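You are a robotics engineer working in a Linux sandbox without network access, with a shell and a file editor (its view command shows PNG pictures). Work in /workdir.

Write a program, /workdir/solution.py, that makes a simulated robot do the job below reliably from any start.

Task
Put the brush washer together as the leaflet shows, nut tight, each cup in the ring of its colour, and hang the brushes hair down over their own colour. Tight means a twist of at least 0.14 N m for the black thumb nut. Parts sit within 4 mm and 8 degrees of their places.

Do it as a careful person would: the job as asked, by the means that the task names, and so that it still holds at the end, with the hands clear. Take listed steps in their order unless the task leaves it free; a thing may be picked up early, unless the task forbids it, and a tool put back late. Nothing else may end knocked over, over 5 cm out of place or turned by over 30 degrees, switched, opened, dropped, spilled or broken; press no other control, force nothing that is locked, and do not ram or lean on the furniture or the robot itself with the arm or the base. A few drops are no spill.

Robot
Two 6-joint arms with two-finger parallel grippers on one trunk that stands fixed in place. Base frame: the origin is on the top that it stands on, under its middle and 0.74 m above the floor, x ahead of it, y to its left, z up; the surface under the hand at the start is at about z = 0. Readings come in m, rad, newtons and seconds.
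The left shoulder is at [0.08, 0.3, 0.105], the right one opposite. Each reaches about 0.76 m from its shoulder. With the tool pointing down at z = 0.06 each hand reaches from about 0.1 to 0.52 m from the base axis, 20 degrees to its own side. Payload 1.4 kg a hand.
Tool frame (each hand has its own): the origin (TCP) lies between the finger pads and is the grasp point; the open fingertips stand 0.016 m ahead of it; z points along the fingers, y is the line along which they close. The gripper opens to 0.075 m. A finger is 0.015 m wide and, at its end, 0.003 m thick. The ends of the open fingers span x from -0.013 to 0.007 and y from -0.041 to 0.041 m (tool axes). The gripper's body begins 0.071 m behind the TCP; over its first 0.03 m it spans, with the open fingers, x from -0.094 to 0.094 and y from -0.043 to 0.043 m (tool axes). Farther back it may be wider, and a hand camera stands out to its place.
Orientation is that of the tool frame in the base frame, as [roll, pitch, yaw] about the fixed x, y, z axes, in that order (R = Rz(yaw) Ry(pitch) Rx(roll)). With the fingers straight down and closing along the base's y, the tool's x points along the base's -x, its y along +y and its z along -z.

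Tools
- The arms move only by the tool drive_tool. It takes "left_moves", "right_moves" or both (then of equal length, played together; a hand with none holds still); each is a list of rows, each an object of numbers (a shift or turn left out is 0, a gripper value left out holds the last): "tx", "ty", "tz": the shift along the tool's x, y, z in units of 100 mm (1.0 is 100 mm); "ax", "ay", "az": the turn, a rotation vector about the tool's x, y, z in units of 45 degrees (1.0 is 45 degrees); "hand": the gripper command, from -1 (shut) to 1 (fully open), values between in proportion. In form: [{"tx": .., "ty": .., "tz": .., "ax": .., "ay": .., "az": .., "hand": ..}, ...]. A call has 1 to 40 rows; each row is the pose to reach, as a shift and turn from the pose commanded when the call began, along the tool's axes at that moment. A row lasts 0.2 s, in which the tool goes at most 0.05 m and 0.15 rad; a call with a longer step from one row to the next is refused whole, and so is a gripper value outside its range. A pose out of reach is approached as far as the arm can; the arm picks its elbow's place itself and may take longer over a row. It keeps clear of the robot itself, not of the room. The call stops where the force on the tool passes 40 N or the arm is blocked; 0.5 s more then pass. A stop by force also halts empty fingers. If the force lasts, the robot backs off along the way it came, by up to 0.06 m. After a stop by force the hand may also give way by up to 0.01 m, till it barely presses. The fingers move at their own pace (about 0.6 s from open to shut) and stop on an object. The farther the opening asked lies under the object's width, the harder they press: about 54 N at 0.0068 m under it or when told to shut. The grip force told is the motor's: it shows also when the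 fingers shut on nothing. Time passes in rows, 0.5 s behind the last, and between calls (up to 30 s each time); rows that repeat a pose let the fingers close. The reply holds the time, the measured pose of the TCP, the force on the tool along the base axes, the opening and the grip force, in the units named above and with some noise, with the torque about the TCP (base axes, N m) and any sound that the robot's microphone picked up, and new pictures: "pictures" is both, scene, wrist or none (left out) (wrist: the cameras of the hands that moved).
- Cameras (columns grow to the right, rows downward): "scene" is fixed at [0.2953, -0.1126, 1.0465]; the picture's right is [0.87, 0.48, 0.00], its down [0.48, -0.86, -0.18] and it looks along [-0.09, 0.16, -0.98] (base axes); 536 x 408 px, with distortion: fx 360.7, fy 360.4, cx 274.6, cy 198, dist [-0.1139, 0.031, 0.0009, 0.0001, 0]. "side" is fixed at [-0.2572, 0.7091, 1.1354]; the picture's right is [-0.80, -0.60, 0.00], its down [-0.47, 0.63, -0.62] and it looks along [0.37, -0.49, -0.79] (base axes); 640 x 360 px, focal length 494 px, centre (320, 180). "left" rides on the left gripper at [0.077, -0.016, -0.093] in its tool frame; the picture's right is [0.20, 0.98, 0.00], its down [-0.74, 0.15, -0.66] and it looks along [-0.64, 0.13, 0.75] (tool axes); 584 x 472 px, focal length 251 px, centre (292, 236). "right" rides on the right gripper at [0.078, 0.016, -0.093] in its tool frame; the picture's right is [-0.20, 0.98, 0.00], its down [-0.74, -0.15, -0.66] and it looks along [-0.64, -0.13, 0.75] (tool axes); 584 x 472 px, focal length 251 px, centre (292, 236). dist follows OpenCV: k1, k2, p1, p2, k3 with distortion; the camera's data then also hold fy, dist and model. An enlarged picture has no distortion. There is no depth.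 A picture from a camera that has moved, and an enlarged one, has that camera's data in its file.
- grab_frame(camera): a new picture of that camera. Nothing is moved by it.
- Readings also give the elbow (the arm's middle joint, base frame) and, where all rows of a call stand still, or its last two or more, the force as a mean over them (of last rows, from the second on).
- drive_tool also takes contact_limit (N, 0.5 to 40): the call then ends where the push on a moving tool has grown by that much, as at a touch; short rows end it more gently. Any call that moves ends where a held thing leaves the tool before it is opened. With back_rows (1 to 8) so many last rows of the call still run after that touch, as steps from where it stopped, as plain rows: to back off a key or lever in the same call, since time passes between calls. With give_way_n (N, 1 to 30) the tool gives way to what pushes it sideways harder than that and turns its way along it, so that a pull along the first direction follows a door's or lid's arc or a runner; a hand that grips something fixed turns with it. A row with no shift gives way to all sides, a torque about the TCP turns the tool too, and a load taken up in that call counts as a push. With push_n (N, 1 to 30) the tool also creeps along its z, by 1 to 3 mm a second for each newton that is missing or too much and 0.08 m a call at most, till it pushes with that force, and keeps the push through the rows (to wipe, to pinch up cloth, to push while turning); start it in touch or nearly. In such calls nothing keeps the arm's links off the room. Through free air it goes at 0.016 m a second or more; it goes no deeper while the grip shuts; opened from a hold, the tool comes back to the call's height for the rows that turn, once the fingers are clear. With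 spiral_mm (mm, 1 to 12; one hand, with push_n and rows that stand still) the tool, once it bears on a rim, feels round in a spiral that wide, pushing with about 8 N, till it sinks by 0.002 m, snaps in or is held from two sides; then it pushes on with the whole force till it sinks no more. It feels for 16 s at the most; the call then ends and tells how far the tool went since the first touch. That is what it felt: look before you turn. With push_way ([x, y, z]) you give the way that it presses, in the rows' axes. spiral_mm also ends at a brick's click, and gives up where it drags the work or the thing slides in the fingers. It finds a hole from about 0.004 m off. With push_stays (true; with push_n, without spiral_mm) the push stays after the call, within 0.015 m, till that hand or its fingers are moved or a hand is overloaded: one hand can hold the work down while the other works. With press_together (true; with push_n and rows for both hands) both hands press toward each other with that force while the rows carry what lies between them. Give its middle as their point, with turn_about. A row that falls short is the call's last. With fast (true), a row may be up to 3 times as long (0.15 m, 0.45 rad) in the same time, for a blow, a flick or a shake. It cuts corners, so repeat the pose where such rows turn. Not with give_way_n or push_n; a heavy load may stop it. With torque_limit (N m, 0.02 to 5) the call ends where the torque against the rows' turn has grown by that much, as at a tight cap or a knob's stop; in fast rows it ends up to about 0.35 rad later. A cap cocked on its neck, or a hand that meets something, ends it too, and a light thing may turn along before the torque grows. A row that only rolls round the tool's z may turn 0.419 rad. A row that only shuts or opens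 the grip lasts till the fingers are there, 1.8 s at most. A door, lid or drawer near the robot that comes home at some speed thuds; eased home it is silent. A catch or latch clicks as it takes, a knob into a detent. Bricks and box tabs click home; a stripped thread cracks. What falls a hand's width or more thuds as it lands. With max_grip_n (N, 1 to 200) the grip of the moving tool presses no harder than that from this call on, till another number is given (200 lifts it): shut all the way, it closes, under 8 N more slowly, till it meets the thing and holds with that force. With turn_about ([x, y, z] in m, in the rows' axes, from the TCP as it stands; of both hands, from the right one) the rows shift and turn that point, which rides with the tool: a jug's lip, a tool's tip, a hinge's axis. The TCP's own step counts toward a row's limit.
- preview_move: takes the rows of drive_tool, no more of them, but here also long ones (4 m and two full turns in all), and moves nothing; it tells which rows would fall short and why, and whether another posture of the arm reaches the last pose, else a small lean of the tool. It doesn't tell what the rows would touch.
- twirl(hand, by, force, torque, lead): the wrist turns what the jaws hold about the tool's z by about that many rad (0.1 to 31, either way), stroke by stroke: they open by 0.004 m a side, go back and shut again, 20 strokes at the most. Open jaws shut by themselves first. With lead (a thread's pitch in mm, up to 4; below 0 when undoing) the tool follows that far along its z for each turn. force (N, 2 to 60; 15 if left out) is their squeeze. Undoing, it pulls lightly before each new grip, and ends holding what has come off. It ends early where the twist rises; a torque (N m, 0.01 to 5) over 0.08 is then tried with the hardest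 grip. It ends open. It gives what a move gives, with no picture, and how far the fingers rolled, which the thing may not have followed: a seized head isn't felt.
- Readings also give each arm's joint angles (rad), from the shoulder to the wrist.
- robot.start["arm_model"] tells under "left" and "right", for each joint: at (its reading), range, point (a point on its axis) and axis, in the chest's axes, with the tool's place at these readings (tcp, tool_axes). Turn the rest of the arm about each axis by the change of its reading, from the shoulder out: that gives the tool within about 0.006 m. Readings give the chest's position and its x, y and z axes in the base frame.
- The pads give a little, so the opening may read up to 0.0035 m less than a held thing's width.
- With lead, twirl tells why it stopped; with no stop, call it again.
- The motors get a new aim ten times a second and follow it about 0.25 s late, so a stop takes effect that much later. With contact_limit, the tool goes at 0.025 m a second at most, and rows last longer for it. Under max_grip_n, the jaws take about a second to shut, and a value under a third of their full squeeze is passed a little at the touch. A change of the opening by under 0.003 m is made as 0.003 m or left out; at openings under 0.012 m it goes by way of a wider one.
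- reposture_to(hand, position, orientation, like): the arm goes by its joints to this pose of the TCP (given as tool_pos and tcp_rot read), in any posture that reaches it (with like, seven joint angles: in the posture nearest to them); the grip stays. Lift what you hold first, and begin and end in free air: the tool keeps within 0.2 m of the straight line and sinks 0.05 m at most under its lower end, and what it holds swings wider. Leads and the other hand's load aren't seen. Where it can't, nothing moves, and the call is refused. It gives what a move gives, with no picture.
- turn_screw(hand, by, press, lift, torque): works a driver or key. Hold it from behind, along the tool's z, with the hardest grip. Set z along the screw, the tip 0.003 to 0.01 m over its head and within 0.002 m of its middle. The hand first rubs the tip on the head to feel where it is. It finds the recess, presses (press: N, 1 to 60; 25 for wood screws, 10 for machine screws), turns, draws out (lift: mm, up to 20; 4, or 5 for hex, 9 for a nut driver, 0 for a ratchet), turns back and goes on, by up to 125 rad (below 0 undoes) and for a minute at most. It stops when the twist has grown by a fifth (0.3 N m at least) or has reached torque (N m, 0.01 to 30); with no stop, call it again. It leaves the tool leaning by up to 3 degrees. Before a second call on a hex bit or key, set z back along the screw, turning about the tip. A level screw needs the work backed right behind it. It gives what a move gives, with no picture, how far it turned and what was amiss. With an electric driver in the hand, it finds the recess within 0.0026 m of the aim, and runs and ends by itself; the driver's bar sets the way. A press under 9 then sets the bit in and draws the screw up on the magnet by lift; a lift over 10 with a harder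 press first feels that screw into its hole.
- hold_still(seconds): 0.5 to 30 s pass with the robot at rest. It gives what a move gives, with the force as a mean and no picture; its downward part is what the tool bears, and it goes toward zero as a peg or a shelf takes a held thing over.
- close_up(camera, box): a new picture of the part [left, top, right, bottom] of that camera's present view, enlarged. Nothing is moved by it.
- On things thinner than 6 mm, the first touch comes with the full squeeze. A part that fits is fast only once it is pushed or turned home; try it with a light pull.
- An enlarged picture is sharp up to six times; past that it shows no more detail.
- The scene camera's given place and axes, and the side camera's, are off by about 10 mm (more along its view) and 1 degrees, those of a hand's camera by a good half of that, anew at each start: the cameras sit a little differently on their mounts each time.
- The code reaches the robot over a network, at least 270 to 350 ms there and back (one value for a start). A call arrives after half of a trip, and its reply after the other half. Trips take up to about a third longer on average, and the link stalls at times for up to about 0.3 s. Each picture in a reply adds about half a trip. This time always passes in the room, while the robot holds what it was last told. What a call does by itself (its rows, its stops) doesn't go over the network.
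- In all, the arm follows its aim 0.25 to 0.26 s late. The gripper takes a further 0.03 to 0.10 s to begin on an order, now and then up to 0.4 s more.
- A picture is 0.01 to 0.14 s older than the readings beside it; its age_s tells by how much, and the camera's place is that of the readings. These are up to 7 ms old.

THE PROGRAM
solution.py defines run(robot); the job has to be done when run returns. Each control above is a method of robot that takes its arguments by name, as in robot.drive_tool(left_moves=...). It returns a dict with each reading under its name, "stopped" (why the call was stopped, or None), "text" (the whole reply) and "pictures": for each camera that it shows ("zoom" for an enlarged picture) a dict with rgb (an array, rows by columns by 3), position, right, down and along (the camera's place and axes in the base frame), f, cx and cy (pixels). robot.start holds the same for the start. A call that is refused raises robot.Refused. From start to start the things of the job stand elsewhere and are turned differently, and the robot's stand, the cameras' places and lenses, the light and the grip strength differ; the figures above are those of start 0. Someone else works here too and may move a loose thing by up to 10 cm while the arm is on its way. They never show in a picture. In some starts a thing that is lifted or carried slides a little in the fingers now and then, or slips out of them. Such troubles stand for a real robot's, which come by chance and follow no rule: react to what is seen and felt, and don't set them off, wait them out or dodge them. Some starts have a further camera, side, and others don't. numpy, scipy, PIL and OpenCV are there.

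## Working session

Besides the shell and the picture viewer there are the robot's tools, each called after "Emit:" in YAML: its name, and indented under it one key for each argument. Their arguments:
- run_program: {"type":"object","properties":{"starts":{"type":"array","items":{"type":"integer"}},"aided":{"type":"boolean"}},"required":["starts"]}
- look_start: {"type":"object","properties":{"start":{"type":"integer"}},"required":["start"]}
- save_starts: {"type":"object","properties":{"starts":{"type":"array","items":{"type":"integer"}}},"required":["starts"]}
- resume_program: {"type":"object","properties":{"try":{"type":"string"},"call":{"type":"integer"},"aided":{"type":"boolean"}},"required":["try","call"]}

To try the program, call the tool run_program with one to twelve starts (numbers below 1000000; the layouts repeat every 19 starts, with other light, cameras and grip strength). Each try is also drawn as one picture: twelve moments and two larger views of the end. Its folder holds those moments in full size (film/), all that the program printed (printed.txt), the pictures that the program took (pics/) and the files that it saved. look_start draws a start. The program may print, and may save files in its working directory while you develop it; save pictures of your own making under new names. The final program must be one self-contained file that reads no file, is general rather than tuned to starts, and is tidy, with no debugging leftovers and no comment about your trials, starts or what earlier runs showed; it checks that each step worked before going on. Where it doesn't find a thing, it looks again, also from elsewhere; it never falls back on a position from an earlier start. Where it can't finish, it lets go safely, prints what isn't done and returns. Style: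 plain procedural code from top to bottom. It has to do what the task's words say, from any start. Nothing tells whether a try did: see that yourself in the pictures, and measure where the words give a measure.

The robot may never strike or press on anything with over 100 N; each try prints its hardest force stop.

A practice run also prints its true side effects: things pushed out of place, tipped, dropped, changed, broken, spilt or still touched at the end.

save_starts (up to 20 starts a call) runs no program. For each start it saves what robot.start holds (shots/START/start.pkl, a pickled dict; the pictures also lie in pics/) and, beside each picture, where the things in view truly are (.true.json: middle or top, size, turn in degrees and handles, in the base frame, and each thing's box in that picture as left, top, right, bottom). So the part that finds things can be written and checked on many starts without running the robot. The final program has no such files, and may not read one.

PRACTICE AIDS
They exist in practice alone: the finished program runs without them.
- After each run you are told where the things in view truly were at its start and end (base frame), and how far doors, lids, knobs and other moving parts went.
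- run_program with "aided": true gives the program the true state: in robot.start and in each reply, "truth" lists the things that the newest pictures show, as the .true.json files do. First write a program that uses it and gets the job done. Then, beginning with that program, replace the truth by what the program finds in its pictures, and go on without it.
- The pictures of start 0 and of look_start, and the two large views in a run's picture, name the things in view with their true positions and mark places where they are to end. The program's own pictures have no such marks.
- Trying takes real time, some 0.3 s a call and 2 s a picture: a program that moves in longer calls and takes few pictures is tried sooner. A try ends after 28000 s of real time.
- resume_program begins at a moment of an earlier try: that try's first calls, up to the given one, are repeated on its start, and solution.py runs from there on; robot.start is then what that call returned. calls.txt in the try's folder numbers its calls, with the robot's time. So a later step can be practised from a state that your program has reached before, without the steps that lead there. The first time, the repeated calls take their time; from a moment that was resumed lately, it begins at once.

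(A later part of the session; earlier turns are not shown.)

```bash
cd /workdir; cat src/4a_outline.py src/4b_sight.py
```

```text
# ---------------------------------------------------------------- outlines

# An outline is a table of edge points in the thing's frame: place, direction along the edge,
# direction out of the thing, and the mix of red, green and blue that is stronger inside.
SHADES = {"red": [0.7, -0.7, 0], "yellow": [0, 0.7, -0.7], "blue": [-0.7, 0, 0.7], "warm": [0.7, 0, -0.7],
          "dark": [-0.05, -0.35, -0.6], "white": [1, 0, 0], "any": [0, 0, 0],
          "red on white": [0.2, -0.9, 0], "yellow on white": [0, 0.2, -0.9], "blue on white": [-0.9, 0, 0.2]}


def edge_points(places, along, out, shade):
    return np.hstack(np.broadcast_arrays(places, along, out, np.array(SHADES[shade], float)))


def carry_edges(T, points):
    R = T[:3, :3]
    return np.c_[carry(T, points[:, :3]), points[:, 3:6] @ R.T, points[:, 6:9] @ R.T, points[:, 9:]]


def line(a, b, out, shade, count):
    a, b = np.array(a, float), np.array(b, float)
    return edge_points(np.linspace(a, b, count + 2)[1:-1], b - a, out, shade)


def spokes(turns):
    return np.c_[np.cos(turns), np.sin(turns), 0 * turns]


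def circle(radius, height, shade, count):
    out = spokes(np.arange(count) * 2 * np.pi / count)
    return edge_points(radius * out + height * UP, np.cross(UP, out), out, shade)


def facing(points, eye):
    return np.einsum("ij,ij->i", eye - points[:, :3], points[:, 6:9]) > 0


def rim(eye, radius, bottom, top, shade, count, hollow=False):
    """The two half circles that bound a round wall as seen from the eye."""
    low, high = circle(radius, bottom, shade, count), circle(radius, top, shade, count)
    if hollow:
        low[:, 6:9] = high[:, 6:9] = -low[:, 6:9]
    near = facing(high, eye)
    return np.vstack([low[near == (eye[2] > bottom)], high[near != (eye[2] > top)]])


def flanks(eye, profile, shade, count):
    """The two sides of a turned shape, given as (height, radius) pairs."""
    parts = []
    for (z0, r0), (z1, r1) in zip(profile, profile[1:]):
        z, r = np.linspace([z0, r0], [z1, r1], 2 * count + 1)[1::2].T
        slope = (r1 - r0) / (z1 - z0)
        cosine = (r + slope * (eye[2] - z)) / max(length(eye[:2]), 1)
        for side in (-1, 1):
            out = spokes(heading(eye) + side * np.arccos(cosine.clip(-1, 1)))
            points = edge_points(r[:, None] * out + np.outer(z, UP), slope * out + UP, out, shade)
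            parts.append(points[np.abs(cosine) < 0.95])
    return np.vstack(parts)


def band(eye, radius, height, way, shade):
    """The edge across a rod, on the side that faces the eye."""
    out = spokes(heading(eye) + np.linspace(-0.6, 0.6, 4))
    return edge_points(radius * out + height * UP, np.cross(UP, out), way * UP, shade)


def corners(across, height):
    return across / 3 ** 0.5 * spokes(np.arange(6) * 60 * DEG) + height * UP


def socket(across, height):
    ends = corners(across, height)
    return np.vstack([line(a, b, (a + b) * [1, 1, 0], "dark", 4) for a, b in zip(ends, np.roll(ends, 1, 0))])


def on_spokes(eye, part):
    """A part that stands 52 mm out on each of the three spokes."""
    parts = []
    for k in range(3):
        R, at = spin(2, k * 120 * DEG), 52 * spokes(np.array([k * 120 * DEG]))[0]
        parts.append(carry_edges(frame(R, at), part((eye - at) @ R, COLOURS[k])))
    return np.vstack(parts)


def base_outline(eye, _):
    def ring(eye, colour):
        shade = colour + " on white"
        outer = rim(eye, 32, 12, 18.5, shade, 36)
        filled = THINGS[colour + " cup"]["seated"]
        return outer if filled else np.vstack([outer, rim(eye, 28, 12, 18.5, shade, 24, hollow=True)])

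    plate = circle(91.6, 12, "white", 72)
    parts = [plate[~facing(plate, eye * [0.6, 0.6, 1])], on_spokes(eye, ring)]
    return np.vstack(parts + [socket(16.4, 36)] * (not THINGS["post"]["seated"]))


def cup_outline(eye, thing):
    colour = thing["colour"]
    mouth = [rim(eye, 25.1, 45, 45, colour, 40, hollow=True)] * bool(eye[2] > 55)
    points = np.vstack([rim(eye, 27.1, 0.6, 45.2, colour, 40), flanks(eye, [(4, 27), (43, 27)], colour, 8), *mouth])
    points[points[:, 2] < 1, :2] *= 0.97  # the foot is rounded
    return points[points[:, 2] > 14] if thing["seated"] else points


def grid_outline(eye, _):
    return np.vstack([rim(eye, 22, 0.1, 5.9, "dark", 40), flanks(eye, [(0, 22), (6, 22)], "dark", 2),
                      rim(eye, 5.8, 40, 52.8, "dark", 12), flanks(eye, [(41, 5.8), (52, 5.8)], "dark", 4),
                      flanks(eye, [(22, 2.7), (38, 2.7)], "dark", 3)])


def nut_outline(eye, _):
    boss = np.vstack([circle(8, 0, "any", 18), circle(8, 3.5, "any", 18)])
    return np.vstack([rim(eye, 14, 6, 15.4, "dark", 36), flanks(eye, [(7, 14), (15, 14)], "dark", 4),
                      circle(3.1, 16, "dark", 12), circle(3.1, 0, "dark", 12),
                      boss[facing(boss, eye)], flanks(eye, [(0.5, 8), (3, 8)], "any", 2)])


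def post_outline(eye, _):
    parts = [flanks(eye, [(115, 3), (125, 3)], "any", 3), band(eye, 2, 126, 1, "any")]
    for across, bottom, top, count in ((16, 3, 94, 10), (12, 96, 110.5, 3)):
        ends = corners(across, 0)
        faces = ends + np.roll(ends, 1, 0)
        seen = np.einsum("ij,ij->i", faces, eye - ends) > 0.25 * length(faces) * length(eye[:2])
        for k in range(6):
            if seen[k] or seen[(k + 1) % 6]:
                parts.append(line(ends[k] + bottom * UP, ends[k] + top * UP, np.cross(UP, eye), "any", count))
            if seen[k]:
                parts.append(line(ends[k] + top * UP, ends[k - 1] + top * UP, UP, "any", 2))
            if seen[k] and bottom < 10:
                parts.append(line(ends[k] + bottom * UP, ends[k - 1] + bottom * UP, UP, "any", 2))
    return np.vstack(parts)


def hanger_outline(eye, _):
    def head(eye, _):
        parts = []
        for side in (-1, 1):
            parts.append(circle(6.25, 10, "dark", 12) + np.r_[0, 15 * side, np.zeros(10)])
            walls = np.vstack([line([-7, 27 * side, 10], [7, 27 * side, 10], [0, side, 0], "white", 3),
                               line([-33, 9 * side, 9.5], [-13, 9 * side, 9.5], [0, side, 0], "white", 4),
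                               line([12 * side, 8, 10], [12 * side, 23, 10], [side, 0, 0], "white", 3),
                               line([12 * side, -8, 10], [12 * side, -23, 10], [side, 0, 0], "white", 3)])
            parts.append(walls[~facing(walls, eye)])
        return np.vstack(parts)

    return np.vstack([on_spokes(eye, head), socket(12.5, 20), circle(16.5, 20, "any", 18)])


def brush_outline(eye, thing):
    colour = thing["colour"]
    handle = [(79, 5.25), (102, 5.25), (125, 5.2), (148, 4.35), (167, 2.9)]
    return np.vstack([
        flanks(eye, [(3, 1.3), (9, 3.4), (16, 4.8), (23, 4.5)], "warm", 2), band(eye, 4.5, 24, 1, "warm"),
        flanks(eye, [(26, 4.6), (44, 5.2)], "any", 3), band(eye, 5.25, 48.5, -1, colour),
        flanks(eye, [(50, 5.25), (69, 5.25)], colour, 4), flanks(eye, [(72.5, 9.4), (75.5, 9.4)], "dark", 2),
        band(eye, 8.5 if eye[2] > 74 else 5.3, 71.5, -1, "dark"),
        band(eye, 8.5 if eye[2] < 74 else 5.3, 76.5, 1, "dark"),
        flanks(eye, handle, colour, 4), band(eye, 1.5, 170, 1, colour)])


def leaflet_outline(*_):
    ends = carry(LEAFLET_LEAN, [[0, 210, 240], [0, 210, 0], [0, -210, 0], [0, -210, 240]])
    return np.vstack([line(a, b, a + b - 2 * ends.mean(0), "white", count)
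                      for a, b, count in zip(ends, ends[1:], (18, 40, 18))])


def finger_outline(eye, thing):
    parts, half = [], thing["opening"] / MM / 2
    for side in (-1, 1):
        tip, bend, root, inner, back, heel = np.array(
            [[6.24, 3, 16], [7.83, 6.02, -11], [7.7, 21.45, -48], [6.24, 0, 16], [-6.24, 0, 16], [-38.3, 0, -30]]
        ) * [1, side, 1] + [0, side * half, 0]
        parts += [line(tip, bend, [0, side, 0], "dark", 8), line(bend, root, [0, side, 0], "dark", 9),
                  line(inner, tip, UP, "dark", 2)]
        if side * eye[1] < half - 4:
            parts.append(line(back, heel, [0, -side, 0], "dark", 14))
        if side * eye[1] < half - 12:
            parts.append(line(inner, back, [0, -side, 0], "dark", 3))
    return np.vstack(parts)


OUTLINES = {"base": base_outline, "cup": cup_outline, "grid": grid_outline, "nut": nut_outline,
            "post": post_outline, "hanger": hanger_outline, "brush": brush_outline,
            "leaflet": leaflet_outline, "fingers": finger_outline}


def blocked_by(solid, points, eye):
    """Which of the points the solid hides from the eye."""
    at, round_, (a, b, bottom, top) = solid
    skin = 0.9 * MM
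    start = (points - at[:3, 3]) @ at[:3, :3]
    way = (eye - points) @ at[:3, :3] + 1e-9
    cuts = [(np.array([[bottom + skin], [top - skin]]) - start[:, 2]) / way[:, 2]]
    if round_:
        square = np.einsum("ij,ij->i", way[:, :2], way[:, :2])
        middle = -np.einsum("ij,ij->i", start[:, :2], way[:, :2]) / square
        inside = (b - skin) ** 2 - length(start[:, :2] + middle[:, None] * way[:, :2]) ** 2
        cuts.append(middle + np.array([[-1], [1]]) * np.sqrt(inside.clip(0) / square))
    else:
        cuts += [(np.array([[skin - half], [half - skin]]) - start[:, k]) / way[:, k] for k, half in enumerate((a, b))]
    enter, leave = np.min(cuts, 1).max(0).clip(0), np.max(cuts, 1).min(0).clip(max=1)
    hit = leave > enter
    if round_ and a:
        hit &= np.maximum(*[length(start[:, :2] + t[:, None] * way[:, :2]) for t in (enter, leave)]) > a + skin
    return hit


def hidden(points, eye, solids, balls=()):
    hit = np.zeros(len(points), bool)
    for solid in solids:
        hit |= blocked_by(solid, points, eye)
    if len(balls):
        way, to_ball = points - eye, balls[:, :3] - eye
        share = ((way @ to_ball.T) / length(way)[:, None] ** 2).clip(0, 1)
        hit |= (length(share[..., None] * way[:, None] - to_ball) < balls[:, 3]).any(1)
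    return hit


def part_outline(view, thing, pose):
    """Edge points of the thing at this pose, in the base frame, but for those that it hides itself."""
    eye = (view["pose"][:3, 3] - pose[:3, 3]) @ pose[:3, :3]
    points = OUTLINES[thing["kind"]](eye / MM, thing)
    if thing["kind"] not in ("leaflet", "fingers", "post", "brush"):
        points = points[~hidden(points[:, :3] * MM, eye, SOLIDS[thing["kind"]])]
    return carry_edges(pose, np.c_[points[:, :3] * MM, points[:, 3:]])


def outline(view, thing, pose):
    """The thing's edge points; those of the base take in the cups, and all that is seated on it hides some."""
    points, solids = [part_outline(view, thing, pose)], []
    for part in THINGS.values() if thing["kind"] == "base" else []:
        if part["seated"]:
            at = pose @ np.linalg.inv(thing["pose"]) @ part["pose"]
            solids += solids_of(part["kind"], at)
            if part["kind"] == "cup":
                points.append(part_outline(view, part, at))
    points = np.vstack(points)
    return points[~hidden(points[:, :3], view["pose"][:3, 3], solids + solids_of("base", pose))] if solids else points


# ---------------------------------------------------------------- pictures

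def camera_pose(picture):
    axes = np.array([picture["right"], picture["down"], picture["along"]]).T
    return frame(Rotation.from_matrix(axes).as_matrix(), picture["position"])


def lens_of(picture):
    return dict(size=np.array(picture["rgb"].shape[1::-1]), f=picture["f"],
                centre=np.array([picture["cx"], picture["cy"]]))


def view_of(picture, pose, own_hand=None):
    """A picture made ready for fitting, with the balls of the arms that stand in it."""
    balls = [placed_balls(tool_pose(hand), hand_balls(hand, ARMS[hand]["width"], camera=False))
             if hand == own_hand else robot_balls(hand, ARMS[hand]["q"], hand_balls(hand, ARMS[hand]["width"]))
             for hand in HANDS]
    return dict(lens_of(picture), image=cv2.GaussianBlur(picture["rgb"].astype(np.float32), (0, 0), 0.8),
                pose=pose, balls=np.vstack(balls), slopes={})


def project(view, points):
    local = (points - view["pose"][:3, 3]) @ view["pose"][:3, :3]
    return view["centre"] + view["f"] * local[..., :2] / local[..., 2:].clip(0.01)


def in_picture(view, pixels, border=6):
    return ((pixels > border) & (pixels < view["size"] - border)).all(-1)


def enlarged(camera, pose, point, zoom):
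    """Close-up of the part of the camera's picture round a point."""
    lens = CELL["lenses"][camera]
    size = lens["size"]
    corner = np.clip(project(dict(lens, pose=pose), point) - size / zoom / 2, 0, size - size / zoom)
    box = [*corner.tolist(), *(corner + size / zoom).tolist()]
    return CELL["robot"].close_up(camera=camera, box=box)["pictures"]["zoom"]


def hand_view(hand, point=None, zoom=1.6):
    """A new picture of the hand's camera: all of it, or enlarged round a point."""
    arm = ARMS[hand]
    if point is None:
        picture = CELL["robot"].grab_frame(camera=hand)["pictures"][hand]
    else:
        picture = enlarged(hand, tool_pose(hand) @ arm["mount"], point, zoom)
    arm["q"] = angles(shifted(camera_pose(picture) @ np.linalg.inv(arm["told_mount"]), -SHOULDERS[hand]))
    return view_of(picture, tool_pose(hand) @ arm["mount"], hand)


def framed_view(hand, points, most=5):
    """A new picture of the hand's camera, enlarged as far as all these points stay in it."""
    lens = dict(CELL["lenses"][hand], pose=tool_pose(hand) @ ARMS[hand]["mount"])
    pixels = project(lens, points).clip(0, lens["size"])
    low, high = pixels.min(0), pixels.max(0)
    ray = np.r_[((low + high) / 2 - lens["centre"]) / lens["f"], 1]
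    zoom = (lens["size"] / (1.25 * (high - low) + 20)).min()
    return hand_view(hand, carry(lens["pose"], ray), np.clip(zoom, 1.1, most))


def scene_view(point=None):
    """A new picture of the scene camera: enlarged round a point, or all of it pieced together."""
    if point is not None:
        return view_of(enlarged("scene", CELL["scene"], point, 3), CELL["scene"])
    lens = CELL["lenses"]["scene"]
    size, (cx, cy) = lens["size"], 3 * lens["centre"]
    whole = dict(rgb=np.zeros((*(size[::-1] * 3), 3), np.float32), f=2.8 * lens["f"], cx=cx, cy=cy)
    for corner in grid_of(*np.outer(size, [0.32, 0, 0.64])):
        box = [*corner.tolist(), *(corner + 0.36 * size).tolist()]
        tile = CELL["robot"].close_up(camera="scene", box=box)["pictures"]["zoom"]
        scale = whole["f"] / tile["f"]
        shift = [whole[c] - 0.5 - scale * (tile[c] - 0.5) for c in ("cx", "cy")]
        layer = cv2.warpAffine(np.dstack([tile["rgb"], np.ones(size[::-1])]).astype(np.float32),
                               np.c_[scale * np.eye(2), shift], tuple(3 * size))
        covered, filled = layer[..., 3] > 0.999, whole["rgb"].any(2)
        both = covered & filled
        gain = np.median((whole["rgb"][both] + 1) / (layer[both, :3] + 1), 0) if both.any() else 1
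        whole["rgb"][covered & ~filled] = gain * layer[covered & ~filled, :3]
    return view_of(whole, CELL["scene"])


def across_edges(view, points):
    """Pixels of the edge points, and the picture's directions across the edges, out of the thing."""
    pixels = project(view, points[:, :3])
    along, out = (project(view, points[:, :3] + 1e-6 * points[:, k:k + 3]) - pixels for k in (3, 6))
    normals = along[:, ::-1] * [1, -1] / (length(along)[:, None] + 1e-15)
    return pixels, normals * np.where(np.einsum("ij,ij->i", normals, out) < 0, -1, 1)[:, None]


def contrast(steps, shades):
    """How much the colour steps from outside to inside look like the expected ones."""
    return np.where(shades.any(-1), np.einsum("...c,...c->...", steps, shades), 0.45 * length(steps))


def scan(view, thing, trials, grain, keep=3, accept=lambda pose: True):
    """The poses whose outlines suit the picture best. trials: pairs of a pose and shifts for it."""
    trials = [(turn, shifts) for turn, shifts in trials if len(shifts)]
    if not trials:
        return []
    distance = length(trials[0][0][:3, 3] + trials[0][1].mean(0) - view["pose"][:3, 3])
    blur = float(np.round(np.clip(0.6 * grain * view["f"] / distance, 1, 8)))
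    if blur not in view["slopes"]:
        smooth = cv2.GaussianBlur(np.log(view["image"] + 30), (0, 0), blur)
        slopes = np.stack(np.gradient(smooth, axis=(1, 0)), 2) * -2.5 * blur
        slopes[[0, -1]] = slopes[:, [0, -1]] = 0
        view["slopes"][blur] = slopes
    slopes, limit = view["slopes"][blur], view["size"] - 1
    found = []
    for turn, shifts in trials:
        cells = np.floor((shifts - shifts.min(0)) / max(0.1, distance / 5)) @ [1, 100, 0]
        for cell in np.unique(cells):
            best = shifts[cells == cell]
            middle = best.mean(0)
            points = outline(view, thing, shifted(turn, middle))
            normals = across_edges(view, points)[1]
            for part in (slice(0, None, max(1, len(points) // 22)), slice(None)):
                places = points[part, :3] + (best - middle)[:, None]
                column, row = np.moveaxis(project(view, places).clip(0, limit).astype(int), -1, 0)
                steps = (slopes[row, column] * normals[part, :, None]).sum(2)
                scores = np.tanh(contrast(steps, points[part, 9:]) / 0.12).mean(1)
                order = np.argsort(-scores)[:max(40, len(best) // 25)]
                best, scores = best[order], scores[order]
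            found += [(score, shifted(turn, shift)) for score, shift in zip(scores[:25], best)]
    poses = []
    for _, pose in sorted(found, key=lambda item: -item[0])[:1000]:
        if all(length(gap(pose, other) * [1, 1, 1, 0.04, 0.04, 0.04]) > 0.015 for other in poses) and accept(pose):
            poses.append(pose)
        if len(poses) == keep:
            break
    return poses


def nearest_edges(view, points, reach):
    """For each edge point: its pixel, the way across, how far off the picture's edge lies, and its strength."""
    pixels, normals = across_edges(view, points)
    offsets = np.arange(-reach - 1.5, reach + 1.6, 0.5)
    tracks = (pixels[:, None] + offsets[:, None] * normals[:, None] - 0.5).astype(np.float32)
    aside = (normals[:, None, ::-1] * [1.3, -1.3]).astype(np.float32)
    colours = sum(cv2.remap(view["image"], tracks + k * aside, None, cv2.INTER_LINEAR, borderMode=cv2.BORDER_REPLICATE)
                  for k in (-1, 0, 1)) / 3
    steps = (colours[:, :-4] - colours[:, 4:]) / (colours.mean(1, keepdims=True) + 30)
    strength = contrast(steps, points[:, None, 9:])
    before, at, after, offsets = strength[:, :-2], strength[:, 1:-1], strength[:, 2:], offsets[3:-3]
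    peaks = np.where((at >= before) & (at > after), np.tanh(at / 0.25), -1)
    pick = np.arange(len(points)), (peaks * (1 - 0.5 * (offsets / reach) ** 2)).argmax(1)
    bend = np.minimum(before[pick] - 2 * at[pick] + after[pick], -1e-6)
    off = offsets[pick[1]] + (0.25 * (before[pick] - after[pick]) / bend).clip(-0.5, 0.5)
    return pixels, normals, off, np.where(peaks[pick] > 0, at[pick], 0)


def fit(sights, pose, spread, pivot=None, solids=(), reach=3.0):
    """Move the pose until the outlines lie on the pictures' edges.

    sights: (view, thing) pairs. spread: how far the pose may be off, in mm and degrees, along and
    about the pivot's axes. Returns the pose and the share of the edge points that were met.
    """
    pivot = frame(p=pose[:3, 3]) if pivot is None else pivot
    held, x = np.linalg.inv(pivot) @ pose, np.zeros(6)
    # The seventh unknown is by how many pixels blur and glare make the thing look fatter.
    stiffness = np.diag(1 / np.r_[np.multiply(spread, [MM] * 3 + [DEG] * 3) + 1e-7, 0.7] ** 2)
    for step, share in enumerate((1, 1, 0.7, 0.5, 0.35, 0.25, 0, 0, 0)):
        moved = pivot @ nudge(x)
        if step in (0, 3, 6):
            shown, total = [], 0
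            for view, thing in sights:
                points = outline(view, thing, moved @ held)
                total += len(points)
                points = points[in_picture(view, project(view, points[:, :3]))
                                & ~hidden(points[:, :3], view["pose"][:3, 3], solids, view["balls"])]
                shown.append((view, points, np.linalg.inv(moved)))
            shown = [item for item in shown if len(item[1]) >= 10]
            if not shown:
                return pose, 0.0
        slopes, offs, weights, met = [], [], [], []
        for view, points, back in shown:
            points = carry_edges(moved @ back, points)
            scale = view["f"] * MM / np.median(length(points[:, :3] - view["pose"][:3, 3]))
            pixels, normals, off, strength = nearest_edges(view, points, max(2.0, 0.8 * scale, share * reach * scale))
            trials = [carry(pivot @ nudge(x + d) @ np.linalg.inv(moved), points[:, :3]) for d in 1e-5 * np.eye(6)]
            slopes.append(np.c_[np.einsum("knd,nd->nk", project(view, np.array(trials)) - pixels, normals) / 1e-5,
                                points[:, 9:].any(1)])
            offs.append(off)
            weights.append(np.c_[np.tanh(strength / 0.1), 0 * off + max(0.6, 0.3 * scale, 0.4 * share * reach * scale)])
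            met.append((strength > 0.035) & (np.abs(off) < max(1.3, 0.65 * scale)))
        slopes, offs, (trust, noise) = np.vstack(slopes), np.concatenate(offs), np.vstack(weights).T
        change = np.zeros(7)
        for _ in range(3):
            weight = 0.3 * trust / (noise ** 2 + (offs - slopes @ change) ** 2)
            change = np.linalg.solve(slopes.T * weight @ slopes + stiffness,
                                     slopes.T @ (weight * offs) - stiffness[:, :6] @ x)
        x = x + change[:6]
    met = np.concatenate(met)
    return pivot @ nudge(x) @ held, met.sum() / max(len(met), 0.25 * total, 16)
```

```bash
cd /workdir; grep -n "dev_\|DEV" solution.py | head; wc -l solution.py; cp solution.py /tmp/solution_clean_034.py
```

```text
2217 solution.py
```

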